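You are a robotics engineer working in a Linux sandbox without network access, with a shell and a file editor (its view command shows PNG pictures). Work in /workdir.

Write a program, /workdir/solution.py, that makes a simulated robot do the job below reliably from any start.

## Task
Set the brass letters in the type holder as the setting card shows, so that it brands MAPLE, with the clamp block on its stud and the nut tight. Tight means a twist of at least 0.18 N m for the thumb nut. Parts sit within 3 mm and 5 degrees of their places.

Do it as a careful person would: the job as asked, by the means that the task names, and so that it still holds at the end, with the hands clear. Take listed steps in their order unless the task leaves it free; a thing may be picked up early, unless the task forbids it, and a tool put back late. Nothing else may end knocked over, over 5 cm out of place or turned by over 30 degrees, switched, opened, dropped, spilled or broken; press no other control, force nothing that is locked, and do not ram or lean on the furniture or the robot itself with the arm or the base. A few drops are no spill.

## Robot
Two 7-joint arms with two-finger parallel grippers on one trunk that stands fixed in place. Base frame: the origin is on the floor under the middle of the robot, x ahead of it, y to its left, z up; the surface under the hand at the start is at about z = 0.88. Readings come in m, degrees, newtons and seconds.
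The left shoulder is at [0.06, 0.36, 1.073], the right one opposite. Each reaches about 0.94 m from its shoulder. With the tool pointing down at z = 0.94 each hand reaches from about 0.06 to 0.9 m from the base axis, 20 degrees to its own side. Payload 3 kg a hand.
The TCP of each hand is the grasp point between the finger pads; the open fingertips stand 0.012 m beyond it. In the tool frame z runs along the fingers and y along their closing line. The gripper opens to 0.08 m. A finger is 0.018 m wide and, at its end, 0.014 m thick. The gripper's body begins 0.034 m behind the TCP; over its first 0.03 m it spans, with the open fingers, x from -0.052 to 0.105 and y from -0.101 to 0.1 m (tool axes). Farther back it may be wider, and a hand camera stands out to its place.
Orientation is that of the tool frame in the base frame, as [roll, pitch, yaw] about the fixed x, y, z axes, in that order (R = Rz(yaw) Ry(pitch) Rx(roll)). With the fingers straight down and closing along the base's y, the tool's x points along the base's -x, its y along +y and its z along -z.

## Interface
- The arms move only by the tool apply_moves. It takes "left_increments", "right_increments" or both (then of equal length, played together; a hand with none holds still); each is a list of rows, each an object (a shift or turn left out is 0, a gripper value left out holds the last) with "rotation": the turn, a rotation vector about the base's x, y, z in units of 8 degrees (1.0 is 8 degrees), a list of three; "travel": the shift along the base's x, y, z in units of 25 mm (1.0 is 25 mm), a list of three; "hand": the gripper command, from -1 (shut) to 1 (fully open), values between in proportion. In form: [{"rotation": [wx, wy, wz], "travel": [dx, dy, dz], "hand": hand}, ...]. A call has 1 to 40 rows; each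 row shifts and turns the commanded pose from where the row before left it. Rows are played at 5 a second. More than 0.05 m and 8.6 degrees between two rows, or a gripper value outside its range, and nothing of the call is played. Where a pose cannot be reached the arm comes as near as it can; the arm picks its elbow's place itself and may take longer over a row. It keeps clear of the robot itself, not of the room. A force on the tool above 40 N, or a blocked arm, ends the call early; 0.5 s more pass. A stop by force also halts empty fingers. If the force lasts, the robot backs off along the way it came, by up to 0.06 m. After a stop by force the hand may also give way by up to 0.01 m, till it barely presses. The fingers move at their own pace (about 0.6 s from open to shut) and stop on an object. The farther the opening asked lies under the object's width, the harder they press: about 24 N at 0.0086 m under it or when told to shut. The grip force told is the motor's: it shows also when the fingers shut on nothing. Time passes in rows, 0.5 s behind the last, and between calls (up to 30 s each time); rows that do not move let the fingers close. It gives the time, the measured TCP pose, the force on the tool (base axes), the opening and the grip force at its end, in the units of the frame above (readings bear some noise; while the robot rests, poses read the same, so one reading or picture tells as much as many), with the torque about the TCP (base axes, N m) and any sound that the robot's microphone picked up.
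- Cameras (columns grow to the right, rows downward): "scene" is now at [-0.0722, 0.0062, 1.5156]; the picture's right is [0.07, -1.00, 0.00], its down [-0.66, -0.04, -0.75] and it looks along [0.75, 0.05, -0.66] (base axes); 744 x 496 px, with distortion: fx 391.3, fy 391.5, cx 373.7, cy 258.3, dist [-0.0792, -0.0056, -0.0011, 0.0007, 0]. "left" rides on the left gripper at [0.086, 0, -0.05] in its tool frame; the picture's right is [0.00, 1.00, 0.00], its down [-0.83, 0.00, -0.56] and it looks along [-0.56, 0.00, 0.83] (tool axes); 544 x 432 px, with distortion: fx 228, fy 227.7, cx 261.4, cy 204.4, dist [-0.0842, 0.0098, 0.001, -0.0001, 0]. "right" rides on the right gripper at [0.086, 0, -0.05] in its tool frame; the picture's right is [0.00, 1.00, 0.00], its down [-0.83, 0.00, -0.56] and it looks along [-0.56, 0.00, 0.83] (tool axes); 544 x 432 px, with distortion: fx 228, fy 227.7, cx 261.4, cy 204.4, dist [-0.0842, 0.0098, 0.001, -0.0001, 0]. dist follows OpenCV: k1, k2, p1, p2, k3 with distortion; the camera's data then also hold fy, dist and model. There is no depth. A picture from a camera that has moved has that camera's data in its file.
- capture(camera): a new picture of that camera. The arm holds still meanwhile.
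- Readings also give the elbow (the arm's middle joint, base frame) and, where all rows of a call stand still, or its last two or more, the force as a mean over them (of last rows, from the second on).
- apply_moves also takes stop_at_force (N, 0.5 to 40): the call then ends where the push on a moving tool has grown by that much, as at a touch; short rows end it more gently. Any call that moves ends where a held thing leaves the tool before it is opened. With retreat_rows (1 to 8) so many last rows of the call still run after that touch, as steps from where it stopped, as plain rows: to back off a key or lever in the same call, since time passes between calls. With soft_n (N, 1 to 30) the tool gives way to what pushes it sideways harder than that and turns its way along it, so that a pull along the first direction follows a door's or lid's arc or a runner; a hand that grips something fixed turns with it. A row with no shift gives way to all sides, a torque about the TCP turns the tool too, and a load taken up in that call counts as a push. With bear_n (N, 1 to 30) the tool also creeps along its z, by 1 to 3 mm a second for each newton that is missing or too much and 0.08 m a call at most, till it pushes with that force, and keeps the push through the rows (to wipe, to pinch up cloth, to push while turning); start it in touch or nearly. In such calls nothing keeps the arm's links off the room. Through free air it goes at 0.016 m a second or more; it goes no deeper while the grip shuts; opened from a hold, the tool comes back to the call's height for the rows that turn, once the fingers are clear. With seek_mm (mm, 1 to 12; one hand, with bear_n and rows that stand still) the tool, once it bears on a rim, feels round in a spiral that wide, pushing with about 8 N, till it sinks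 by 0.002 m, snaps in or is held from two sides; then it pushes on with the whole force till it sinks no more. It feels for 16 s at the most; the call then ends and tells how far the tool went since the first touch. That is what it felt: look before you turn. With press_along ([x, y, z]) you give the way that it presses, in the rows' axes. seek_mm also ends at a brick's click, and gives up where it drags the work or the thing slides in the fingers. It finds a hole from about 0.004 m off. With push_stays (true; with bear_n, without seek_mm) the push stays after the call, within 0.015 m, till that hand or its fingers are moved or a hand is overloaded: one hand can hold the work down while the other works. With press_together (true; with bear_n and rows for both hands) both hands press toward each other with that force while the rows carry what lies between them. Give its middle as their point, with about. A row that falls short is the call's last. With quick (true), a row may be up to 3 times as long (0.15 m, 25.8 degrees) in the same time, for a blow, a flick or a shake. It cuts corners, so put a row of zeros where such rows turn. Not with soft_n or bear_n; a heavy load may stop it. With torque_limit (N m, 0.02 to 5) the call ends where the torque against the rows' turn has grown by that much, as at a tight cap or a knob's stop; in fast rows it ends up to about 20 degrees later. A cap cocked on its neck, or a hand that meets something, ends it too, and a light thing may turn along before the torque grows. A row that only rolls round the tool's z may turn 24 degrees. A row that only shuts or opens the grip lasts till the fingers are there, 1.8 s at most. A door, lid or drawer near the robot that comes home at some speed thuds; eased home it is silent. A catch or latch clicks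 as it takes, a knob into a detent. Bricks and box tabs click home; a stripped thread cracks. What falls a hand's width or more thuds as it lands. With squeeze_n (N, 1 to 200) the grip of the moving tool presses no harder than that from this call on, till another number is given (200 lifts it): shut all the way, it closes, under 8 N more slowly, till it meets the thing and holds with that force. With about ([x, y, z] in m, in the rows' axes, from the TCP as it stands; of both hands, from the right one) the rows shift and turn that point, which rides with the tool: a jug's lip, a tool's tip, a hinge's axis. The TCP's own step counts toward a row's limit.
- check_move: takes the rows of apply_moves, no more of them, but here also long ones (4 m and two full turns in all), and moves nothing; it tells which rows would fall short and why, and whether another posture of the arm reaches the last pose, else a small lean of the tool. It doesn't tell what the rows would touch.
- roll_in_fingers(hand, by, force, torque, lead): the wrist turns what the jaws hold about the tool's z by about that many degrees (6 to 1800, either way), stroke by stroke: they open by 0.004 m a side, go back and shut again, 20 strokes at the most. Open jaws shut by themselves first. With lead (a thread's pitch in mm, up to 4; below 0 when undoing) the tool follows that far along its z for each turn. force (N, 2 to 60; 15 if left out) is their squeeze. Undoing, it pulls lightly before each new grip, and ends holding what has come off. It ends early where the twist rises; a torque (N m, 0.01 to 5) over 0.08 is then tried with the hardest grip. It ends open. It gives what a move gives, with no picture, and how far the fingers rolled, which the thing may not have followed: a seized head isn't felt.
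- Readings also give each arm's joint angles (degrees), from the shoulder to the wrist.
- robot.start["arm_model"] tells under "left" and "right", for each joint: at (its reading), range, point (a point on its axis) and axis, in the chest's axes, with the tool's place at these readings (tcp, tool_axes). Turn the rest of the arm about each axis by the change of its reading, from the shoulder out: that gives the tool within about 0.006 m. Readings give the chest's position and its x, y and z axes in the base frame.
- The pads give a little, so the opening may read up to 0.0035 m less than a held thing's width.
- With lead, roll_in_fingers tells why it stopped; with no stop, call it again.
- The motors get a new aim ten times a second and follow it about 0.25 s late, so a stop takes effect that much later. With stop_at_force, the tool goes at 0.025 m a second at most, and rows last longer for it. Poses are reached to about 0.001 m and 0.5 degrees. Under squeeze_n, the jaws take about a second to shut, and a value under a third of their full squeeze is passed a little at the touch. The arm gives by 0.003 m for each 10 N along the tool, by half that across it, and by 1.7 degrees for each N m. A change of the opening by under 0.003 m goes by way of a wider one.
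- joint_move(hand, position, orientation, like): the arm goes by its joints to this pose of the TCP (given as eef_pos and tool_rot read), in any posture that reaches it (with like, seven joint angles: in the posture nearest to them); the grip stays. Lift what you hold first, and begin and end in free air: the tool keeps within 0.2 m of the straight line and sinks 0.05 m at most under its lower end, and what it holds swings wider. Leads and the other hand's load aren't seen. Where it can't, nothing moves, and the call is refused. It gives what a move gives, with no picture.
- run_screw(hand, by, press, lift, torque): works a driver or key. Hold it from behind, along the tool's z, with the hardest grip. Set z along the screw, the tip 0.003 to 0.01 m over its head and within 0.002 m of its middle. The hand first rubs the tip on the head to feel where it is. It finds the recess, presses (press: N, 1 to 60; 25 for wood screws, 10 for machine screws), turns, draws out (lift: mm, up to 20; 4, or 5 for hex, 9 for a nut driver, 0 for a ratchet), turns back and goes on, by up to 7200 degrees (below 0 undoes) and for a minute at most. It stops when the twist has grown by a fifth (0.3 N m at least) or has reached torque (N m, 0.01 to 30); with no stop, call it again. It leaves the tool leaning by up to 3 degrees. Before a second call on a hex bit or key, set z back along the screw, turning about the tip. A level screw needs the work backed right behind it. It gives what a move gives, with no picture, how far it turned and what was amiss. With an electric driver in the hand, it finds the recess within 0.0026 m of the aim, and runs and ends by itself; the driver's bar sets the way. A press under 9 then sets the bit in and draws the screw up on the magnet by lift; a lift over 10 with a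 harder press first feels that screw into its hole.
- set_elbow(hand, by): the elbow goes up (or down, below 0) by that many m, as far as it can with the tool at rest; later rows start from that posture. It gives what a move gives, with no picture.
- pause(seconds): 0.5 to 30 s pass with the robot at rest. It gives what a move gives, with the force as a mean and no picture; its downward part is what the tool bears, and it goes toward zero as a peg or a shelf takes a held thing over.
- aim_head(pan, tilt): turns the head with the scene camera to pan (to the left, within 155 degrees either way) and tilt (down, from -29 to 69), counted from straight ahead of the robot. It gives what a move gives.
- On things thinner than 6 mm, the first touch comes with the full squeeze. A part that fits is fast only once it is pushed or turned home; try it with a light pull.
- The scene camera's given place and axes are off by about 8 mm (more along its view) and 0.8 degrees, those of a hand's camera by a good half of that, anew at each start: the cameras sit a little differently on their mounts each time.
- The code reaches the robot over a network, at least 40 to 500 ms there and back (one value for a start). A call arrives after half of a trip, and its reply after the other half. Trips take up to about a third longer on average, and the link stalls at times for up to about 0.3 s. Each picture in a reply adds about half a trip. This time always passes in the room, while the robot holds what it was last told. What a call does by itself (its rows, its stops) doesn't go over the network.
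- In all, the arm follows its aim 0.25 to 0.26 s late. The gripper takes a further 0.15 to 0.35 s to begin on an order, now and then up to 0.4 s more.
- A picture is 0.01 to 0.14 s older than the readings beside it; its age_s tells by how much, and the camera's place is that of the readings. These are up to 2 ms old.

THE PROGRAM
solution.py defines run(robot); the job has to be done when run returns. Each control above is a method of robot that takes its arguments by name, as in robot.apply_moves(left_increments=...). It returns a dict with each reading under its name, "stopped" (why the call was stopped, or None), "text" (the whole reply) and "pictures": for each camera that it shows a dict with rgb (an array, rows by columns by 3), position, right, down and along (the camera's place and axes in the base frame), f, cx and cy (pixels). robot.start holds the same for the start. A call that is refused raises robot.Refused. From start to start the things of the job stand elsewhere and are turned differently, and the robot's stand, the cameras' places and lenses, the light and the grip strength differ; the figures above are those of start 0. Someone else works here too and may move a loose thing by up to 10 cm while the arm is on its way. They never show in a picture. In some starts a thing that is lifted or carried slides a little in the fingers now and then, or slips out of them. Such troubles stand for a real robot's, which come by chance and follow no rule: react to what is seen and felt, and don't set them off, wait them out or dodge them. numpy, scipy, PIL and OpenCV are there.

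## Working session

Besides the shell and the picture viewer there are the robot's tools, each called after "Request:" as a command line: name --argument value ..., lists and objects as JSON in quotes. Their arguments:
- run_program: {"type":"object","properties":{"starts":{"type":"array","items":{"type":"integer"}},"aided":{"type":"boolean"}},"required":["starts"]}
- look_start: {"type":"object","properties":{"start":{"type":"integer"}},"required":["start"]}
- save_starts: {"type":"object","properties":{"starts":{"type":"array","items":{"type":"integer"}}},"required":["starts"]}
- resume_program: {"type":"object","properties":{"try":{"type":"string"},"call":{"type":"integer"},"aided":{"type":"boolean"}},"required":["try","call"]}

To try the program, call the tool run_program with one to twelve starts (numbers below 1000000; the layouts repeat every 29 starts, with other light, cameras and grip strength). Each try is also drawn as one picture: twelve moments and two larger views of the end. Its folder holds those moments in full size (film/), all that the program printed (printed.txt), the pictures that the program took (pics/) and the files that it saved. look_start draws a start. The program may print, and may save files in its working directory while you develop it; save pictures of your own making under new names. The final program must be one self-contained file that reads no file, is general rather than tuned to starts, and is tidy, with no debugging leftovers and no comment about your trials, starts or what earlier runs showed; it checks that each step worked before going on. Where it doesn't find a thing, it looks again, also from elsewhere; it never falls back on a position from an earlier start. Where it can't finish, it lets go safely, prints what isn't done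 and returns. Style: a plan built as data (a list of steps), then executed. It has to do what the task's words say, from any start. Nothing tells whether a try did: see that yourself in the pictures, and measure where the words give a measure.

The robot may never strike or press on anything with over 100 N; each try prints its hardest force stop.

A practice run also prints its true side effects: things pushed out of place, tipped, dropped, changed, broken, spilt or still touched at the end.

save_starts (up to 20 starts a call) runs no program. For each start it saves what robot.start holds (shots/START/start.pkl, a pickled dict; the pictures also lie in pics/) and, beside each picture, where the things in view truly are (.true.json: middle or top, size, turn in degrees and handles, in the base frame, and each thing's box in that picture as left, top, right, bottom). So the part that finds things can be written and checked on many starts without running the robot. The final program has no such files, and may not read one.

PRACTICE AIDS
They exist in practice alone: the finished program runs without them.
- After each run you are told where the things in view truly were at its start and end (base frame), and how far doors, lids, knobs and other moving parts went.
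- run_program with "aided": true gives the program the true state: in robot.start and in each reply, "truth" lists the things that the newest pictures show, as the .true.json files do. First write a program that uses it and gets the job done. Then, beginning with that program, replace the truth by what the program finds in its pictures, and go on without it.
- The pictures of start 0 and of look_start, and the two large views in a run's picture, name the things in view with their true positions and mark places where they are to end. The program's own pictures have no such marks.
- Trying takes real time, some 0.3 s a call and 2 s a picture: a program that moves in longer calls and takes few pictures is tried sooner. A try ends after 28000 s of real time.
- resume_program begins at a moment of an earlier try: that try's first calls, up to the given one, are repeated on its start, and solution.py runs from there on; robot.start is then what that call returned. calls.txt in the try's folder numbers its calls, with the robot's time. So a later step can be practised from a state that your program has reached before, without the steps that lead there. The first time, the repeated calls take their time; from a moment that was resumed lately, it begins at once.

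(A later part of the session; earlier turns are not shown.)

```bash
cd /workdir && wc -l src/*.py && cat mk.sh tr.sh && cat src/a_head.py src/b_view.py src/c_find.py
```

```text
  136 src/a_head.py
  114 src/b_view.py
  311 src/c_find.py
  178 src/d_bench.py
  252 src/e_hand.py
  209 src/f_grasp.py
  377 src/g_job.py
 1577 total
#!/bin/sh
cd /workdir; cat src/*.py > solution.py; [ "$1" = final ] || cat dev/wrap.py >> solution.py; python -c "import ast;ast.parse(open('solution.py').read())"; wc -l solution.py
#!/bin/sh
# tr.sh run from to [pattern to drop]
awk -v a=$2 -v b=$3 '$1>=a && $1<=b' /workdir/runs/$1/trace.txt | grep -v "check [lr].*every\|> take_in\|> follow\|> choose\|> confirm\|> bring\|> put_d\|capture\|look_at_holder\|> check_row\|> locate\|> map_f${4:+\|$4}" | sed 's/\b0\.\([0-9]\)/.\1/g; s/, /,/g; s/stopped in row \([0-9]*\) ([a-z]* hand): /STOP\1 /; s/the force on the tool changed.*/force/; s/it sank and bears.*touch:/sank/; s/stop_at_force/f/; s/   */ /g' | cut -c1-${W:-210}
"""Set the brass letters in the type holder to brand MAPLE, clamp them and tighten the thumb nut.

Lengths are in metres and angles in degrees.  Every thing has its own frame, with the origin in
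the middle of its foot.  The holder's x runs from the closed end of its channel to the stud.
"""
from collections import Counter
from dataclasses import dataclass, replace
from functools import cached_property, lru_cache, partial
from itertools import combinations, dropwhile, islice, product

import cv2
import numpy as np
from scipy.optimize import least_squares, minimize
from scipy.spatial.transform import Rotation

# ---------------------------------------------------------------- the things

WORD = "MAPLE"
ROW = WORD[::-1]                    # a brand prints mirrored: the last letter goes in first
TABLE = 0.88

WIDTH = dict(A=.020, E=.016, H=.019, L=.015, M=.023, P=.017, S=.018)
DEPTH, BODY, RELIEF = .022, .025, .002
STROKES = dict(                     # the mirrored faces, as polylines in a box from -1 to 1
    A=[[(-1, -1), (0, 1), (1, -1)], [(-.65, -.3), (.65, -.3)]],
    E=[[(-1, 1), (1, 1), (1, -1), (-1, -1)], [(1, 0), (-.65, 0)]],
    H=[[(-1, 1), (-1, -1)], [(1, 1), (1, -1)], [(-1, 0), (1, 0)]],
    L=[[(1, 1), (1, -1), (-1, -1)]],
    M=[[(-1, -1), (-1, 1), (0, -.3), (1, 1), (1, -1)]],
    P=[[(1, -1), (1, 1), (-.4, 1), (-1, .65), (-1, .2), (-.4, -.1), (1, -.1)]],
    S=[[(-1, .7), (-.5, 1), (.5, 1), (1, .7), (1, .3), (-1, -.3), (-1, -.7), (-.5, -1), (.5, -1),
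        (1, -.7)]])

BASE, FLOOR, RAIL = .012, .022, .034            # heights of the holder's parts
WALL, STUD, STUD_TOP = -.0725, .0535, .046      # the channel's closed end and the stud
CLAMP_HOLE = .0095                              # along the clamp block's x
PITCH = 0.8                                     # of the stud's thread, in mm
SIZE = dict(holder=(.170, .072, BASE), board=(.330, .050, .008), card=(.150, .087, .002),
            vice=(.170, .130, .022), scale=(.170, .220, .020),
            clamp=(.047, .022, .012), nut=(.026, .026, .014),
            **{letter: (width, DEPTH, BODY) for letter, width in WIDTH.items()})
HOME = dict({letter: WALL + sum(map(WIDTH.get, ROW[:index])) + WIDTH[letter] / 2
             for index, letter in enumerate(ROW)}, clamp=STUD - CLAMP_HOLE, nut=STUD)      # along the holder's x
CHANNEL = (-.080, .080, -.019, .019, BASE, RAIL)
SOLIDS = dict(                                  # boxes (x0, x1, y0, y1, z0, z1) beside the main one
    holder=[(-.080, .080, -.019, -.0115, BASE, RAIL), (-.080, .080, .0115, .019, BASE, RAIL),
            (-.080, WALL, -.019, .019, BASE, RAIL), (-.080, .080, -.019, .019, BASE, FLOOR),
            (STUD - .0025, STUD + .0025, -.0025, .0025, FLOOR, STUD_TOP)],
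    card=[(-.076, .076, y, .040, 0, y + .062) for y in (-.046, -.032, -.018, -.004, .010, .024)],
    vice=[(-.042, .040, -.125, .068, 0, .080), (-.079, .076, -.105, -.022, .05, .127),
          (-.100, .100, -.145, -.120, .03, .060)])


class Mishap(Exception):
    """Something went otherwise than meant; the step is tried again from a new look."""


def heading(angle):
    return np.array([np.cos(np.radians(angle)), np.sin(np.radians(angle)), 0.])


def bearing(vector):
    return np.degrees(np.arctan2(vector[1], vector[0]))


def wrap(angle, period=360):
    return (angle + period / 2) % period - period / 2


def span(a, b):
    """The distance between two points, seen from above."""
    return float(np.hypot(a[0] - b[0], a[1] - b[1]))


def up(height):
    return np.array([0., 0., height])


def corners(box):
    return np.array(list(product(box[0:2], box[2:4], box[4:6])), float)


@dataclass(eq=False)
class Thing:
    """A thing on the bench.  A letter whose face is not turned up is named "block"."""
    name: str
    foot: np.ndarray
    yaw: float
    size: tuple = None
    pitch: float = 0.               # about its own y, as it may hang in the fingers
    score: float = 0.
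    sight: float = 1.               # how far and how much aslant it was seen: small is good
    face: bool = False              # a block's face is known to point along its x

    def __post_init__(self):
        self.size = SIZE[self.name] if self.size is None else self.size

    @property
    def axes(self):
        c, s, _ = heading(self.yaw)
        cp, sp, _ = heading(self.pitch)
        return np.array([[c * cp, -s, c * sp], [s * cp, c, s * sp], [-sp, 0, cp]])

    @property
    def middle(self):
        return self.to_base(up(self.size[2] / 2))

    def to_base(self, points):
        return np.asarray(points, float) @ self.axes.T + self.foot

    def to_own(self, points):
        return (np.asarray(points, float) - self.foot) @ self.axes

    def shifted(self, dx, dy, dyaw=0.):
        return replace(self, foot=self.to_base([dx, dy, 0]), yaw=self.yaw + dyaw)

    def body(self):
        """The corners of the main body, in its own frame."""
        x, y, z = self.size
        if self.name == "nut":
            return np.array([heading(a) * x / 2 + up(h) for a in range(0, 360, 20) for h in (0, z)])
        return corners((-x / 2, x / 2, -y / 2, y / 2, 0, z))

    def solids(self):
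        """Convex parts, as corners in the base frame, that together hold the whole thing."""
        parts = [self.body()] + [corners(box) for box in SOLIDS.get(self.name, [])]
        if self.name in WIDTH:
            parts[0] = parts[0] * [1, 1, 1 + RELIEF / BODY]
        if self.face:
            parts[0][parts[0][:, 0] > 0, 0] += RELIEF
        return [self.to_base(part) for part in parts]


def solids_of(things):
    return [solid for thing in things for solid in thing.solids()]


# ---------------------------------------------------------------- pictures

def ramp(values, low, high):
    return np.clip((values - low) / (high - low), 0, 1).astype(np.float32)


def read(image, pixels):
    """An image's values at a table of pixels; NaN outside it."""
    return cv2.remap(image, np.float32(pixels), None, cv2.INTER_LINEAR, borderValue=np.nan)


class View:
    """A picture with its camera.  `hidden` are convex parts of the robot that stand in it."""

    def __init__(self, picture, hidden=()):
        self.rgb = np.asarray(picture["rgb"], np.uint8)
        self.origin = np.array(picture["position"], float)
        axes = np.array([picture["right"], picture["down"], picture["along"]], float).T
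        self.axes = Rotation.from_matrix(axes).as_matrix()
        self.focal = np.array([picture["f"], picture.get("fy", picture["f"])], float)
        self.centre = np.array([picture["cx"], picture["cy"]], float)
        self.dist = np.array(picture.get("dist", np.zeros(5)), float)
        self.hand = self.mask(hidden, 5)

    def correct(self, error):
        self.origin = self.origin + self.axes @ error[:3]
        self.axes = self.axes @ Rotation.from_rotvec(error[3:]).as_matrix()

    def project(self, points):
        """The pixels of points; far outside the picture for those that the lens does not cover."""
        local = (np.asarray(points, float) - self.origin) @ self.axes
        depth = np.maximum(local[..., 2], np.hypot(local[..., 0], local[..., 1]) / 4)
        x, y = local[..., 0] / depth, local[..., 1] / depth
        k1, k2, p1, p2, k3 = self.dist
        r = np.minimum(x * x + y * y, 3.)
        gain = 1 + r * (k1 + r * (k2 + r * k3))
        bent = np.stack([x * gain + 2 * p1 * x * y + p2 * (r + 2 * x * x),
                         y * gain + 2 * p2 * x * y + p1 * (r + 2 * y * y)], -1)
        return bent * self.focal + self.centre

    def rays(self, pixels):
        """The directions of pixels, in the camera's own axes."""
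        bent = (np.asarray(pixels, float) - self.centre) / self.focal
        flat = cv2.undistortPointsIter(bent.reshape(-1, 1, 2), np.eye(3), self.dist, None, None,
                                       (3, 40, 1e-9)).reshape(-1, 2)
        return np.c_[flat, np.ones(len(flat))]

    def sample(self, image, points):
        return read(image, self.project(points))

    def through(self, point, z):
        """Where the line of sight through a point meets the level z."""
        line = point - self.origin
        return self.origin + line * (z - self.origin[2]) / line[2]

    def sight(self, point):
        """The camera's distance from a point, counted larger where it looks at it aslant."""
        line = self.origin - point
        return float(line @ line / max(line[2], 1e-3))

    def outline(self, solid):
        """The outline of a convex solid in the picture, its edges bent by the lens."""
        flat = (solid - self.origin) @ self.axes
        flat = flat[:, :2] / np.maximum(flat[:, 2:], 1e-3)
        ring = solid[cv2.convexHull(flat.astype(np.float32), returnPoints=False)[:, 0]]
        shares = np.arange(8)[:, None] / 8
        edges = ring[:, None] + (np.roll(ring, -1, 0) - ring)[:, None] * shares
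        return self.project(edges.reshape(-1, 3))

    def mask(self, solids, grow=0):
        """The pixels that the solids cover."""
        image = np.zeros(self.rgb.shape[:2], np.uint8)
        for solid in solids:
            cv2.fillPoly(image, [np.int32(self.outline(solid) * 16)], 1, shift=4)
        return cv2.dilate(image, disc(grow)) > 0

    @cached_property
    def cues(self):
        """How much each pixel looks like each material, taking the bench top as white."""
        logs = np.log(cv2.GaussianBlur(self.rgb.astype(np.float32), (0, 0), .6) + 8)
        top = logs[:int(.6 * len(logs)):3, ::3].reshape(-1, 3)
        pale = top[(abs(top[:, 1] - top[:, 2] - .12) < .2) & (top[:, 0] > top[:, 2] - .05)]
        pale = pale if len(pale) > 100 else top
        red, green, blue = np.moveaxis(
            logs - np.median(pale[pale[:, 1] >= np.median(pale[:, 1])], 0), -1, 0)
        yellow, cold = green - blue, blue - red
        dim, brass = ramp(green, -.35, -.65), ramp(yellow, .06, .26)
        grey = ramp(cold, .04, .16) * ramp(cold, .6, .45)
        cues = dict(light=np.exp((red + green) / 2), brass=brass, rich=ramp(yellow, .2, .4),
                    iron=grey * dim, steel=grey * (1 - dim), blue=ramp(cold, .4, .7),
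                    wood=dim * (1 - brass) * ramp(red - green, .03, .08),
                    bare=ramp(abs(yellow), .15, .09) * ramp(abs(cold), .2, .12))
        return {name: np.where(self.hand, np.nan, cue).astype(np.float32) for name, cue in cues.items()}

    def cue(self, name, without=()):
        """A cue, blanked (NaN) where the hand or the given solids stand in the picture."""
        return np.where(self.mask(without, 2), np.float32(np.nan), self.cues[name])

    def shows(self, thing):
        return bool(np.isfinite(self.sample(self.cues["light"], thing.solids()[0][None])).all())


@lru_cache(None)
def disc(radius):
    return cv2.getStructuringElement(cv2.MORPH_ELLIPSE, (2 * radius + 1, 2 * radius + 1))


def lattice(centre, yaw, half_x, half_y, step):
    """Level points around a centre: columns run along the yaw, rows across it."""
    x = np.arange(-round(half_x / step), round(half_x / step) + 1) * step
    y = np.arange(-round(half_y / step), round(half_y / step) + 1) * step
    return centre + x[None, :, None] * heading(yaw) + y[:, None, None] * heading(yaw + 90)


# ---------------------------------------------------------------- finding things in pictures

CUE = dict(holder="brass", board="wood", card="brass", vice="blue", scale="steel", clamp="steel",
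           nut="iron", block="brass", **dict.fromkeys(WIDTH, "brass"))
LETTER_SURE, PART_SURE, BLOCK_SURE = .75, .5, .58      # least scores of a fit that is believed
CARD_FRAME = np.array([(x, y, z) for x in (-.07, .07) for y, z in ((-.037, .011), (-.014, .034))])


def coloured(thing):
    """The corners of that convex part of a thing which has the colour of its cue."""
    body = thing.body()
    if thing.name in ("clamp", "nut"):
        body = body[body[:, 2] > 0]
    special = dict(holder=corners(CHANNEL), card=CARD_FRAME, vice=body * [1, 1, .55])
    return special.get(thing.name, body)


def contrast(thing, views, images, reach):
    """The step of the cue across a thing's outline, at points all round it; NaN where hidden."""
    solid, steps = thing.to_base(coloured(thing)), []
    for view, image in zip(views, images):
        ring = view.outline(solid)
        ring = np.vstack([ring, ring[:1]])
        way = np.r_[0, np.cumsum(np.hypot(*np.diff(ring, axis=0).T))]
        even = np.linspace(0, way[-1], 120 if thing.size[0] < .1 else 360, endpoint=False)
        ring = np.c_[np.interp(even, way, ring[:, 0]), np.interp(even, way, ring[:, 1])]
        along = np.roll(ring, -1, 0) - np.roll(ring, 1, 0)
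        outward = along[:, ::-1] * [1, -1] / (np.hypot(*along.T)[:, None] + 1e-9)
        offsets = np.array([-1, -.6, -.25, .25, .6, 1]) * reach
        values = read(image, ring[:, None] + outward[:, None] * offsets[:, None])
        steps.append(values[:, :3].mean(1) - values[:, 3:].mean(1))
    return np.concatenate(steps)


def climb(score, steps):
    """The changes, of about the size of the steps, that make a score greatest."""
    count = len(steps)
    best = minimize(lambda x: -score(x * steps), np.zeros(count), method="Nelder-Mead", options=dict(
        initial_simplex=np.vstack([np.zeros(count), np.eye(count)]) - 1 / (count + 1),
        xatol=.02, fatol=1e-3, maxfev=90 * count))
    return best.x * steps


def fit_outline(thing, views, without=(), reaches=(6, 2), vary=Thing.shifted, steps=None):
    """Move a thing till its outline lies on the edges of its colour, from coarse to fine."""
    images = [view.cue(CUE[thing.name], without) for view in views]
    steps = np.array(steps or (.0006, .0006, .07 / thing.size[0]))
    for reach in reaches:
        def score(change):
            return np.nansum(contrast(vary(thing, *change), views, images, reach)) / 120
        thing = vary(thing, *climb(lambda c: score(c) - 2e-4 * np.sum((c / steps) ** 2), steps * reach))
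    seen = contrast(thing, views, images, 3)
    return replace(thing, score=float(np.nansum(seen) / max(np.isfinite(seen).sum(), .35 * len(seen))),
                   sight=min(view.sight(thing.middle) for view in views))


def mosaic(views, images, points):
    """The mean of the images at points, over the views that show them; NaN where none does."""
    values = np.array([view.sample(image, points) for view, image in zip(views, images)])
    count = np.isfinite(values).sum(0)
    return np.where(count, np.nansum(values, 0) / np.maximum(count, 1), np.nan).astype(np.float32)


def patches(name, views, centre, radius, count, without=()):
    """Rough poses at which the pictures hold a patch of that thing's colour, size and shape."""
    part = coloured(Thing(name, np.zeros(3), 0))
    middle, extent = (part.min(0) + part.max(0)) / 2, np.ptp(part, axis=0)[:2]
    step = .004 if extent[0] > .1 else .002
    inner = tuple(int(e / step) | 1 for e in extent)
    outer = tuple(n + 6 for n in inner)
    share = np.prod(inner) / np.prod(outer)
    images = [view.cue(CUE[name], without) for view in views]
    found = []
    for yaw in [0] if name == "nut" else range(0, 180, 5 if extent[0] > .1 else 15):
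        points = lattice(np.r_[centre[:2], TABLE + middle[2]], yaw, radius, radius, step)
        level = np.nan_to_num(mosaic(views, images, points), nan=.15)
        level = cv2.morphologyEx(level, cv2.MORPH_CLOSE, disc(4 if name == "card" else 2))
        inside = cv2.blur(level, inner)
        score = inside - (cv2.blur(level, outer) - share * inside) / (1 - share)
        peaks = (score == cv2.dilate(score, disc(5))) & (score > .25)
        found += [Thing(name, np.r_[point[:2], TABLE], yaw, score=float(value))
                  for point, value in zip(points[peaks], score[peaks]) if span(point, centre) < radius]
    best = []
    for thing in sorted(found, key=lambda t: -t.score):
        if len(best) < count and all(span(thing.foot, b.foot) > extent[0] / 2 for b in best):
            best.append(thing)
    return best


def facing(thing):
    """A thing that looks the same both ways round, turned so that its y leads away from the robot."""
    return thing if thing.axes[:, 1] @ thing.foot > 0 else replace(thing, yaw=wrap(thing.yaw + 180))


def darkness(thing, views, rows):
    """How dark grey the pictures show the darkest of some rows of points of a thing."""
    values = mosaic(views, [view.cues["iron"] for view in views], thing.to_base(rows))
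    return float(np.nan_to_num(values).mean(1).max())


def find_holder(views, centre, radius):
    """The brass channel with the dark base along its sides, or None."""
    ledges = [[(x, y, BASE) for x in np.linspace(-.07, .07, 15)] for y in (-.028, .028)]
    fits = [fit_outline(facing(rough), views) for rough in patches("holder", views, centre, radius, 6)]
    fits = [replace(fit, score=min(fit.score, darkness(fit, views, ledges))) for fit in fits]
    return max((fit for fit in fits if fit.score > .4), key=lambda t: t.score, default=None)


def stud_ahead(holder, views):
    """The holder turned so that its x points to the end of the channel where the stud stands."""
    def stud(h):
        head = lattice(h.to_base([STUD, 0, STUD_TOP - .003]), h.yaw, .002, .002, .001)
        return 1 - np.nan_to_num(mosaic(views, [v.cues["brass"] for v in views], head), nan=1).mean()
    return max((holder, replace(holder, yaw=wrap(holder.yaw + 180))), key=stud)


def find_fixture(name, views, holder):
    """The board, the card, the vice or the scale near the holder, or None."""
    printed_nut = [[(x, -.0255, .0225) for x in np.linspace(.041, .053, 5)]]
    fits = []
    for rough in patches(name, views, holder.foot, .42, 6 if name == "card" else 2, holder.solids()):
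        rough = rough if np.cos(np.radians(rough.yaw - holder.yaw)) > 0 else rough.shifted(0, 0, 180)
        rough = rough.shifted(0, -coloured(rough)[:, 1].mean())
        fit = fit_outline(rough, views, holder.solids(), (12, 6, 3))
        if fit.score > .25 and (name != "card" or darkness(fit, views, printed_nut) > .3):
            fits.append(fit)
    return max(fits, key=lambda t: t.score, default=None)


@lru_cache(None)
def glyph(letter, step):
    """A letter's face as the pictures show it: 1 on the brass, 0 on the strokes."""
    fine = 1e-4
    half = np.array([round((size / 2 - .001) / step) for size in (WIDTH[letter], DEPTH)])
    scale = round(step / fine)
    image = np.full((2 * half[::-1] + 1) * scale, 255, np.uint8)
    for stroke in STROKES[letter]:
        line = np.array(stroke) * [WIDTH[letter] / 2 - .0035, .0075] / fine + (half + .5) * scale - .5
        cv2.polylines(image, [np.int32(np.round(line))], False, 0, 27)
    image = cv2.GaussianBlur(np.float32(image) / 255, (0, 0), 5)
    return cv2.resize(image, tuple(2 * half + 1), interpolation=cv2.INTER_AREA)


def face_points(letter, step=.0005):
    rows, columns = glyph(letter.name, step).shape
    return letter.to_base(lattice(up(BODY + RELIEF / 2), 0, columns // 2 * step, rows // 2 * step, step))


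def likeness(letter, view):
    """How well the picture shows this letter's face at its pose, from -1 to 1."""
    seen, model = view.sample(view.cues["light"], face_points(letter)), glyph(letter.name, .0005)
    shown = np.isfinite(seen)
    if shown.mean() < .7:
        return 0.
    seen, model = seen[shown] - seen[shown].mean(), model[shown] - model[shown].mean()
    return float(seen @ model / (np.linalg.norm(seen) * np.linalg.norm(model) + 1e-9))


def fit_face(letter, view, vary=Thing.shifted, steps=(.001, .001, 4)):
    letter = vary(letter, *climb(lambda c: likeness(vary(letter, *c), view), np.array(steps)))
    brass = view.sample(view.cues["brass"], face_points(letter))[glyph(letter.name, .0005) > .9]
    score = likeness(letter, view) * min(1., 2 * float(np.nan_to_num(brass, nan=.5).mean()))
    return replace(letter, score=score, sight=view.sight(letter.middle))


def read_faces(view, foot, radius, names=tuple(WIDTH)):
    """The standing letters that fit best within a radius of this foot."""
    step, tries = .0008, {}
    for yaw in range(0, 360, 10):
        points = lattice(foot + up(BODY + RELIEF / 2), yaw, radius + .011, radius + .011, step)
        seen = np.nan_to_num(view.sample(view.cues["light"], points), nan=.8)
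        for name in names:
            model = glyph(name, step)
            _, score, _, (column, row) = cv2.minMaxLoc(cv2.matchTemplate(seen, model, cv2.TM_CCOEFF_NORMED))
            if name not in tries or score > tries[name].score:
                at = points[row + model.shape[0] // 2, column + model.shape[1] // 2]
                tries[name] = Thing(name, np.r_[at[:2], foot[2]], wrap(yaw), score=score)
    best = sorted(tries.values(), key=lambda t: -t.score)[:3]
    return [fit_face(letter, view) for letter in best if letter.score > max(.6, best[0].score - .12)]


def stands_out(letter, view, brass):
    """Whether the brass ends where this letter's body ends, as far as that is to be seen."""
    steps = contrast(letter, [view], [brass], 3)
    return np.nansum(steps) >= .3 * np.isfinite(steps).sum()


def resized(block, dx, dy, dyaw, *growth):
    size = np.array(block.size) + np.r_[growth, np.zeros(3 - len(growth))]
    return replace(block.shifted(dx, dy, dyaw), size=tuple(np.clip(size, .014, .028)))


def fit_block(foot, views, without):
    """The brass box of about a letter's size that fits the pictures best near this foot."""
    rough = [fit_outline(Thing("block", foot, yaw, (.022, .021, .020)), views, without, (5,))
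             for yaw in (0, 30, 60)]
    steps = (.0006, .0006, 3, .001, .001) + (.001,) * (len(views) > 1)
    return fit_outline(max(rough, key=lambda t: t.score), views, without, (4, 2), resized, steps)


def engraving(block, views):
    """How dark the strokes on the side at a block's x are, from 0 to 1; None where no view shows it."""
    x, y, z = block.size
    side = block.to_base([[(x / 2 + .0005, across, high) for across in np.linspace(.003 - y / 2, y / 2 - .003, 15)]
                          for high in np.linspace(.003, z - .003, 15)])

    def frontal(view):
        line = view.origin - block.middle
        return line @ block.axes[:, 0] / np.linalg.norm(line)

    view = max(views, key=frontal)
    light = view.sample(view.cues["light"], side)
    if frontal(view) < .33 or not np.isfinite(light).all():
        return None
    return float(1 - np.percentile(light, 12) / np.percentile(light, 85))


def turned_to_face(block, views):
    """The block with its x pointing to the side that bears its face, where the views tell which."""
    x, y, z = block.size
    ways = [replace(block, yaw=wrap(block.yaw + 90 * k), size=(y, x, z) if k % 2 else (x, y, z))
            for k in range(4)]
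    ways = [(engraving(way, views), way) for way in ways if way.size[0] > max(x, y) - .0035]
    seen = [(depth, way) for depth, way in ways if depth is not None and depth > .5]
    unseen = [way for depth, way in ways if depth is None]
    if seen:
        way = max(seen, key=lambda pair: pair[0])[1]
    elif len(unseen) == 1 and z < BODY:
        way = unseen[0]
    else:
        return block
    return replace(way, size=(BODY, *way.size[1:]), face=True)


def brass_spots(view, without):
    """The middles of the letter-sized brass patches in a view, the richest in colour first."""
    points = lattice(np.r_[view.origin[:2], TABLE + .018], 0, .3, .3, .002)
    brass, rich = (cv2.GaussianBlur(np.nan_to_num(view.sample(view.cue(name, without), points)), (0, 0), 3.5)
                   for name in ("brass", "rich"))
    level = brass + .3 * rich
    peaks = np.argwhere((level == cv2.dilate(level, disc(4))) & (brass > .4) & (rich > .08))
    return [points[r, c] for r, c in sorted(peaks, key=lambda peak: -rich[tuple(peak)])]


def hole_depth(part, view):
    """How much darker than its rim the hole of the clamp block or the nut is, from 0 to 1."""
    hole = np.array([CLAMP_HOLE if part.name == "clamp" else 0, 0, part.size[2]])
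    ring = np.array([heading(angle) for angle in range(0, 360, 20)])
    rings = part.to_base(hole + ring * np.array([.0012, .0024, .0044, .006])[:, None, None])
    light = np.nan_to_num(view.sample(view.cues["light"], rings), nan=1)
    return float(1 - light[:2].mean() / light[2:].mean())


def fit_part(part, view, without=()):
    """The clamp block or the nut fitted to the picture; the score counts its outline and its hole."""
    part = fit_outline(part, [view], without, (5, 2))
    if part.name == "nut":
        part = part.shifted(*climb(lambda c: hole_depth(part.shifted(*c), view), np.array([.002, .002])))
    else:
        part = max((part, part.shifted(0, 0, 180)), key=lambda t: hole_depth(t, view))
    return replace(part, yaw=wrap(part.yaw), score=min(part.score, 2 * hole_depth(part, view)))


def refit(thing, view, without=()):
    """A letter, the clamp block or the nut fitted anew near its pose; None if it is not there."""
    if thing.name in WIDTH:
        fit = fit_face(thing, view)
        if fit.score < LETTER_SURE:
            fit = max([fit] + read_faces(view, thing.foot, .012, [thing.name]), key=lambda t: t.score)
        return fit if fit.score > LETTER_SURE else None
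    fit = fit_part(thing, view, without)
    return fit if fit.score > PART_SURE else None


def camera_error(views):
    """The shift and turn of a hand's camera that make its views of the bench top's grain agree."""
    sift, marks = cv2.SIFT_create(contrastThreshold=.008), []
    for view in views:
        middle = view.through(view.origin + view.axes @ [0, -.2, 1], TABLE)
        points = lattice(middle, 0, .24, .24, .0008)
        level = view.sample(view.cues["light"], points)
        shown = cv2.erode(np.uint8(np.isfinite(level)), disc(6))
        found, looks = sift.detectAndCompute(np.uint8(np.clip(np.nan_to_num(level, nan=1) * 180, 0, 255)), shown)
        if len(found) > 10:
            at = points[0, 0] + np.array([(*mark.pt, 0) for mark in found]) * .0008
            marks.append((view, at, view.rays(view.project(at)), looks))
    pairs = []
    for (view_a, at_a, rays_a, looks_a), (view_b, at_b, rays_b, looks_b) in combinations(marks, 2):
        same = np.array([(m.queryIdx, m.trainIdx) for m, n in cv2.BFMatcher().knnMatch(looks_a, looks_b, k=2)
                         if m.distance < .7 * n.distance and span(at_a[m.queryIdx], at_b[m.trainIdx]) < .025])
        if len(same) > 5:
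            pairs.append((view_a, rays_a[same[:, 0]], view_b, rays_b[same[:, 1]]))
    if len(pairs) < 4:
        raise Mishap("the hand's camera finds too little of the bench top again")

    def gaps(error):
        twist = Rotation.from_rotvec(error[3:]).as_matrix()

        def hit(view, rays):
            origin, lines = view.origin + view.axes @ error[:3], rays @ (view.axes @ twist).T
            return origin[:2] + lines[:, :2] * (TABLE - origin[2]) / lines[:, 2:]
        return np.concatenate([(hit(*pair[:2]) - hit(*pair[2:])).ravel() for pair in pairs]) * 1000

    error = np.zeros(6)
    for scale in (2, .7, .3):
        error = least_squares(gaps, error, loss="cauchy", f_scale=scale, x_scale=1e-3).x
    if np.median(abs(gaps(error))) > 1 or np.linalg.norm(error[:3]) > .02:
        raise Mishap("the views of the hand's camera do not agree")
    return error
```

```bash
cd /workdir && cat src/d_bench.py src/e_hand.py
```

```text
# ---------------------------------------------------------------- what is known of the bench

MARGINS = (.008, .005, .003, .0015, .0005)      # grades of sideways clearance
CLOSE = .2                                      # the sight of a close look


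class Relief:
    """The heights of things over the bench top, on a millimetre grid."""
    HALF = 520

    def __init__(self, centre, things):
        self.corner = centre[:2] - self.HALF * .001
        self.heights = np.zeros((2 * self.HALF, 2 * self.HALF), np.float32)
        self.grown = {0: self.heights}
        for solid in sorted(solids_of(things), key=lambda s: s[:, 2].max()):
            ring = cv2.convexHull(np.int32((solid[:, :2] - self.corner) * 16000))
            cv2.fillConvexPoly(self.heights, ring, float(solid[:, 2].max() - TABLE), shift=4)

    def cells(self, points):
        cell = np.clip(np.rint((points[..., :2] - self.corner) * 1000).astype(int), 0, 2 * self.HALF - 1)
        return cell[..., 1], cell[..., 0]

    def top(self, points, margin=0.):
        """The highest level within a margin of each point."""
        radius = int(margin * 1000)
        if radius not in self.grown:
            self.grown[radius] = cv2.dilate(self.heights, disc(radius))
        return TABLE + self.grown[radius][self.cells(points)]

    def rise(self, points, margin):
        """How far a cloud of points (the last axis but one) has to rise to be clear."""
        return (self.top(points, margin) - points[..., 2]).max(-1)

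    def clearance(self, points):
        """The widest of the margins that a cloud of points keeps; 0 where it touches something."""
        best = np.zeros(points.shape[:-2])
        for margin in MARGINS[::-1]:
            best = np.where(self.rise(points, margin) < -.0012, margin, best)
        return best


class Bench:
    """The holder, the things that are to be left alone, and the loose parts as last seen."""

    def __init__(self, holder):
        self.holder = holder
        self.fixtures = []
        self.loose = []
        self.seated = {}            # the name of each part in the holder, and its x there
        self.bare = np.zeros((1, 1), np.float32)
        self.ground = np.zeros((1, 1, 3))

    def place(self, name, x):
        """A part as it sits in the holder at that x."""
        return Thing(name, self.holder.to_base([x, 0, RAIL if name == "nut" else FLOOR]), self.holder.yaw)

    def standing(self):
        return [self.holder] + self.fixtures + [self.place(name, x) for name, x in self.seated.items()]

    def relief(self, but=None, wary=True):
        """All but one loose part.  Wary, it takes the back of the bench to be full of other work."""
        things = self.standing() + [t for t in self.loose if not but or span(t.foot, but.foot) > .008]
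        board = next((t for t in self.fixtures if t.name == "board"), self.holder.shifted(0, .115))
        back = [Thing("back", board.to_base([0, start + .2, 0]), board.yaw, (1., .4, height))
                for start, height in ((.075, .012), (.22, .1))]
        return Relief(self.holder.foot, things + back * wary)

    def named(self, name):
        return next((thing for thing in self.loose if thing.name == name), None)

    def forget(self, thing):
        self.loose = [t for t in self.loose if span(t.foot, thing.foot) > .008 and not t.name == thing.name != "block"]

    def in_holder(self, thing):
        x, y, z = self.holder.to_own(thing.foot)
        return abs(x) < .08 and abs(y) < .005 and abs(z - FLOOR) < .003

    def brass(self, but=None):
        """The solids that look like brass in a picture."""
        things = [t for t in self.standing()[1:] + self.loose
                  if t is not but and (t.name == "card" or t.name in WIDTH)]
        return [self.holder.to_base(corners(CHANNEL))] + solids_of(things)

    def grey(self):
        """The solids that could pass for the clamp block or the nut."""
        return solids_of(t for t in self.standing() if t.name != "board")

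    def follow_holder(self, view, ends):
        """Fit the holder anew, lengthwise too if the view shows its ends; tells whether it is there."""
        fit = fit_outline(self.holder, [view], solids_of(self.standing()[1 + len(self.fixtures):] + self.loose),
                          vary=lambda holder, dx, dy, dyaw: holder.shifted(dx * ends, dy, dyaw))
        if fit.score > .45:
            self.holder = fit
        return fit.score > .45

    def map_fixtures(self, views):
        """Find the large things round the holder."""
        found = [find_fixture(name, views, self.holder) for name in ("board", "card", "vice", "scale")]
        self.fixtures = [thing for thing in found if thing]
        self.ground = lattice(self.holder.foot, self.holder.yaw, .4, .3, .002)
        self.bare = np.zeros(self.ground.shape[:2], np.float32)

    def feet(self, view, point, height, relief):
        """Where a thing can stand if the view shows this point of it, that high over its foot."""
        feet = []
        for level in TABLE + np.array([0, SIZE["board"][2], BASE]):
            foot = view.through(point, level + height) - up(height)
            if (abs(relief.top(lattice(foot, 0, .006, .006, .006)) - level) < .001).any():
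                feet.append(foot)
        return feet

    def spot(self, view):
        """The loose parts that a view shows."""
        relief = Relief(self.holder.foot, self.standing())
        known = [self.holder.to_base(corners(CHANNEL))] + solids_of(
            t for t in self.standing()[1:] if t.name != "board")

        def rests(thing):
            under = relief.top(lattice(thing.foot, thing.yaw, .005, .005, .005))
            return max(abs(under[1, 1] - thing.foot[2]), under.max() - thing.foot[2]) < .001

        def best(tries, least):
            return max((t for t in tries if t.score > least and rests(t)), key=lambda t: t.score, default=None)

        found, brass = [], view.cue("brass", known)
        for point in brass_spots(view, known):
            if all(span(point, thing.middle) > .015 for thing in found):
                letter = best((letter for foot in self.feet(view, point, .018, relief)
                               for letter in read_faces(view, foot, .009)
                               if stands_out(letter, view, brass)), LETTER_SURE)
                found += [letter] if letter else []
        known += solids_of(found)
        for point in brass_spots(view, known):
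            if all(span(point, thing.middle) > .015 for thing in found):
                block = best((fit_block(foot, [view], known) for foot in self.feet(view, point, .012, relief)),
                             BLOCK_SURE)
                found += [block] if block and view.shows(block) else []
        for name in ("clamp", "nut"):
            if name not in self.seated:
                height = SIZE[name][2]
                part = best((fit_part(replace(rough, foot=foot), view, self.grey())
                             for rough in patches(name, [view], view.origin, .3, 3, self.grey())
                             for foot in self.feet(view, rough.foot + up(height), height, relief)), PART_SURE)
                found += [part] if part and view.shows(part) else []
        return [thing for thing in found if thing.name not in self.seated and thing.sight < .55]

    def gone(self, thing, view):
        """Whether the view shows the place of a loose part, and nothing of its colour there."""
        top = lattice(thing.foot + up(thing.size[2]), thing.yaw, .009, .009, .0015)
        cover = [solid for t in self.standing()[1:] if t.name != "board" for solid in t.solids()]
        colour = view.sample(view.cue(CUE[thing.name], cover), top)
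        return view.sight(thing.middle) < .55 and np.isfinite(colour).all() and colour.mean() < .25

    def update(self, view):
        """Take in what a view shows; a poorer sight of an unmoved part does not replace a better one."""
        def newer(new, old):
            if (new.name == "block") != (old.name == "block"):
                return old.name == "block" or new.sight < min(CLOSE, old.sight + .02)
            return new.sight < max(old.sight, CLOSE) or span(new.foot, old.foot) > .012

        self.loose = [thing for thing in self.loose if not self.gone(thing, view)]
        for new in self.spot(view):
            rivals = [old for old in self.loose
                      if span(old.foot, new.foot) < .014 or old.name == new.name != "block"]
            if all(newer(new, old) for old in rivals):
                self.loose = [thing for thing in self.loose if thing not in rivals] + [new]
        self.bare = np.fmax(self.bare, view.sample(view.cues["bare"], self.ground))

    def free_spots(self, relief):
        """Bare places among the things that stand on the bench, with the room round each."""
        footprints = np.vstack([t.to_base(t.body()) for t in [self.holder] + self.fixtures])
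        ring = cv2.convexHull(np.float32(footprints[:, :2]))
        free = (cv2.blur(self.bare, (3, 3)) > .4) & (relief.top(self.ground) < TABLE + .001)
        room = cv2.distanceTransform(np.uint8(free), cv2.DIST_L2, 5) * .002
        return [(point, float(r)) for point, r in zip(self.ground[::6, ::6].reshape(-1, 3), room[::6, ::6].ravel())
                if r > .021 and cv2.pointPolygonTest(ring, tuple(point[:2]), True) > .008]


# ---------------------------------------------------------------- the hand and the arm

HAND = [(-.023, .023, -.103, .103, -.064, -.032), (-.033, .033, -.103, .103, -.100, -.060),
        (-.055, -.020, -.023, .023, -.100, -.046), (.067, .108, -.024, .024, -.090, -.039),
        (.020, .080, -.020, .020, -.110, -.070), (-.052, .052, -.052, .052, -.200, -.100)]
LENS = np.array([.086, 0, -.05])    # the hand's camera in the tool's frame
PAD = .0035                         # the middle of the pads, along the tool's z
WIDE, SQUEEZE = .08, 40
HIGH = .2                           # over everything that stands at the front of the bench


def finger_boxes(opening):
    return [(-half, half, *sorted((side * opening / 2, side * (opening / 2 + thick))), z0, z1)
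            for side in (-1, 1) for half, thick, z0, z1 in
            ((.009, .0145, -.005, .012), (.010, .020, -.015, -.005), (.011, .027, -.034, -.015))]


def finger_solids(opening):
    """What of the hand shows in its own camera, in the tool's frame."""
    palm = (-.020, .021, -.100, .100, -.050, -.034)
    return [corners(box) for box in finger_boxes(opening) + [palm]]


def skin(box, step):
    """Points all over the faces of a box."""
    low, high = np.array(box[0::2]), np.array(box[1::2])
    grid = np.array(list(product(*(np.linspace(a, b, 2 + int((b - a) / step)) for a, b in zip(low, high)))))
    return grid[(np.isclose(grid, low) | np.isclose(grid, high)).any(1)]


@lru_cache(None)
def hand_skin(opening, fingers=True):
    return np.vstack([skin(box, .012) for box in HAND] + [skin(box, .005) for box in finger_boxes(opening) * fingers])


@dataclass
class Pose:
    """A pose of the tool with a level closing line.  At yaw 0 the fingers close along the base's y
    and the camera is on the robot's side; a tilt about the closing line lifts the camera."""
    point: np.ndarray
    yaw: float
    tilt: float = 0.

    @property
    def axes(self):
        (c, s, _), (ct, st, _) = heading(self.yaw), heading(self.tilt)
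        return np.array([[-c * ct, -s, -c * st], [-s * ct, c, -s * st], [st, 0, -ct]])

    def to_base(self, points):
        return points @ self.axes.T + self.point

    def to_own(self, points):
        return (points - self.point) @ self.axes

    def moved(self, shift):
        return replace(self, point=self.point + shift)

    def at_least(self, z):
        return self.moved(up(max(0., z - self.point[2])))

    def toward(self, other, share):
        return Pose(*(a + (b - a) * share for a, b in
                      ((self.point, other.point), (self.yaw, other.yaw), (self.tilt, other.tilt))))

    def carried(self, start, end):
        """This pose as it goes along with a thing that moves from one place to another."""
        return Pose(end.to_base(start.to_own(self.point)), self.yaw + wrap(end.yaw - start.yaw), self.tilt)


def viewpoint(point, yaw, ahead, height, tilt):
    """The pose that puts the hand's camera so high over the bench and that far short of a point."""
    pose = Pose(np.r_[point[:2], TABLE + height] - ahead * heading(yaw), yaw, tilt)
    return pose.moved(-pose.axes @ LENS)


def between(start, end, step, angle):
    """Even steps from one pose to another, the last pose included."""
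    count = max(1, np.linalg.norm(end.point - start.point) / step,
                np.hypot(end.yaw - start.yaw, end.tilt - start.tilt) / angle)
    return [start.toward(end, share) for share in np.linspace(0, 1, int(np.ceil(count)) + 1)[1:]]


class Arm:
    """One arm.  `pose` is where its next move counts from; `load` is the grasp of what it holds."""

    def __init__(self, robot, side):
        self.robot, self.side, self.sign = robot, side, 1 if side == "left" else -1
        self.reply = robot.start
        self.shoulder = np.add(robot.start["chest position"], robot.start["arm_model"][side]["point"][1])
        view = View(robot.start["pictures"][side])
        self.lever = (view.origin - self.reading("eef_pos")) @ view.axes
        self.camera_error, self.other = np.zeros(6), None
        self.opening, self.load, self.parked = WIDE, None, False
        self.take_measured()

    def reading(self, name):
        return np.array(self.reply[f"{self.side}_{name}"], float)

    @property
    def width(self):
        return float(self.reading("gripper_width"))

    def measured(self):
        point = self.reading("eef_pos")
        axes = Rotation.from_euler("xyz", self.reading("tool_rot"), degrees=True).as_matrix()
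        wound = bearing(point - self.shoulder) + self.sign * self.reading("joint angles")[6]
        yaw = wound + wrap(bearing(axes[:, 1]) - 90 - wound)
        return Pose(point, yaw, np.degrees(np.arctan2(axes[2, 0], -axes[2, 2]))), axes

    def take_measured(self):
        """After a stop the robot counts on from where it is."""
        self.pose, self.axes = self.measured()

    # What the arm can reach.

    def wound(self, pose):
        """The same pose, with its yaw counted within the turn that the wrist allows."""
        middle = bearing(pose.point - self.shoulder) - self.sign * 45
        return replace(pose, yaw=middle + wrap(pose.yaw - middle))

    def wrist(self, pose):
        along = pose.axes[:, 2]
        inward = np.cross(heading(bearing(pose.point - self.shoulder) + 90), along)
        return pose.point - .207 * along + .088 * inward / np.linalg.norm(inward)

    def strain(self, pose):
        """0 for an easy pose, 1 at the edge of the arm's reach or of the wrist's turn."""
        distance = np.linalg.norm(self.wrist(pose) - self.shoulder)
        winding = abs(wrap(pose.yaw - bearing(pose.point - self.shoulder) + self.sign * 45))
        return max(0., (distance - .63) / .08, (.34 - distance) / .1, (winding - 125) / 32)

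    def rows(self, poses, step, angle):
        rows, last, axes = [], self.pose, self.axes
        for goal in poses:
            for pose in between(last, goal, step, angle):
                turn = Rotation.from_matrix(pose.axes @ axes.T).as_rotvec(degrees=True)
                rows.append(dict(travel=((pose.point - last.point) / .025).tolist(), rotation=(turn / 8).tolist()))
                last, axes = pose, pose.axes
        return rows

    def reaches(self, poses):
        self.other.park()
        try:
            reply = self.robot.check_move(**{self.side + "_increments": self.rows(poses, .2, 45)})
        except self.robot.Refused:
            return False
        return "fall short" not in reply["text"]

    # Moves.

    def play(self, rows, **options):
        """Play rows; tells why the robot stopped, if it did."""
        for first in range(0, len(rows), 40):
            self.reply = self.robot.apply_moves(**{self.side + "_increments": rows[first:first + 40]}, **options)
            if self.reply["stopped"]:
                self.take_measured()
                return self.reply["stopped"]
        return None

    def attempt(self, poses, step, opening=None, **options):
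        rows = self.rows(poses, step, 7.5) + [{}, {}]
        if opening is not None:
            self.opening, rows[0]["hand"] = opening, opening / WIDE * 2 - 1
        self.parked = False
        stopped = self.play(rows, **options)
        if not stopped:
            self.pose, self.axes = poses[-1], poses[-1].axes
            error = self.reading("eef_pos") - self.pose.point
            if np.linalg.norm(error) > .012:
                stopped = "a pose was out of reach"
            else:
                self.pose = self.pose.moved(error / 2)      # about half of such an error stays from move to move
        if self.load and not self.load.fits(self.width):
            raise Mishap(f"the {self.load.thing.name} has left the fingers")
        return stopped

    def go(self, *poses, step=.03, opening=None):
        stopped = self.attempt(poses, step, opening)
        if stopped:
            raise Mishap(f"the {self.side} arm stopped: {stopped}")

    def feel(self, pose, force, step=.002):
        """Move slowly to a pose or to the first touch; tells how far from the pose that came."""
        touched = self.attempt([pose], step, stop_at_force=force)
        return float(np.linalg.norm(self.reading("eef_pos") - pose.point)) if touched else 0.

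    def seek(self, force, radius):
        """Press down and feel round for the opening that the held part belongs in."""
        self.play([{}] * 3, bear_n=force, seek_mm=radius)
        self.take_measured()

    def roll(self, angle, torque):
        """Screw down the nut between the fingers, which end open; tells whether the twist was reached."""
        self.load = None
        self.reply = self.robot.roll_in_fingers(hand=self.side, by=angle, force=SQUEEZE, torque=torque, lead=PITCH)
        self.take_measured()
        self.opening = self.width
        return "torque asked for" in (self.reply["stopped"] or "")

    def centre(self, point):
        """Take out what the joints' friction leaves of a sideways error."""
        for _ in range(3):
            error = (point - self.reading("eef_pos")) * [1, 1, 0]
            if np.linalg.norm(error) < .0004:
                break
            self.go(self.pose.moved(.8 * error))

    def lift(self, height, step=.01):
        self.go(self.pose.moved(up(height)), step=step)

    def set_fingers(self, opening):
        self.opening = opening
        self.play([dict(hand=opening / WIDE * 2 - 1), {}, {}], squeeze_n=SQUEEZE)

    def shape(self, load=None, opening=None):
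        """Points all over the hand and what it holds, in the tool's frame."""
        load = load or self.load
        if load:
            return np.vstack([hand_skin(round(load.width, 3)), load.skin()])
        return hand_skin(round(max(self.opening, opening or 0), 3))

    def route(self, start, goal, relief, shape):
        """Up, across and down, no higher than the things on the way call for."""
        start_low, goal_low = (replace(p, point=p.point * [1, 1, 0]) for p in (start, goal))
        needed = [relief.rise(pose.to_base(shape), .008) + .01
                  for pose in [start_low] + between(start_low, goal_low, .012, 6)] + [TABLE + HIGH * self.parked]
        return [start.at_least(max(needed)), goal.at_least(max(needed)), goal]

    def travel(self, goal, relief, opening=None):
        self.other.park()
        first, *rest = self.route(self.pose, goal, relief, self.shape(opening=opening))
        if first.point[2] > self.pose.point[2] + .001:
            self.go(first, step=.015)
        self.go(*rest, step=.02 if self.load else .03, opening=opening)

    def park(self):
        if not self.parked:
            rest = Pose(np.array([.30, self.sign * .58, TABLE + .29]), 0.)
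            self.go(self.pose.at_least(TABLE + HIGH), rest)
            self.parked = True

    def snap(self, show_load=False):
        """A picture from the hand, with the camera's place put right."""
        picture = self.robot.capture(camera=self.side)["pictures"][self.side]
        pose, _ = self.measured()
        hidden = finger_solids(self.width) + ([self.load.skin()] if self.load and not show_load else [])
        view = View(picture, [pose.to_base(solid) for solid in hidden])
        view.origin = pose.point + view.axes @ self.lever
        view.correct(self.camera_error)
        return view
```

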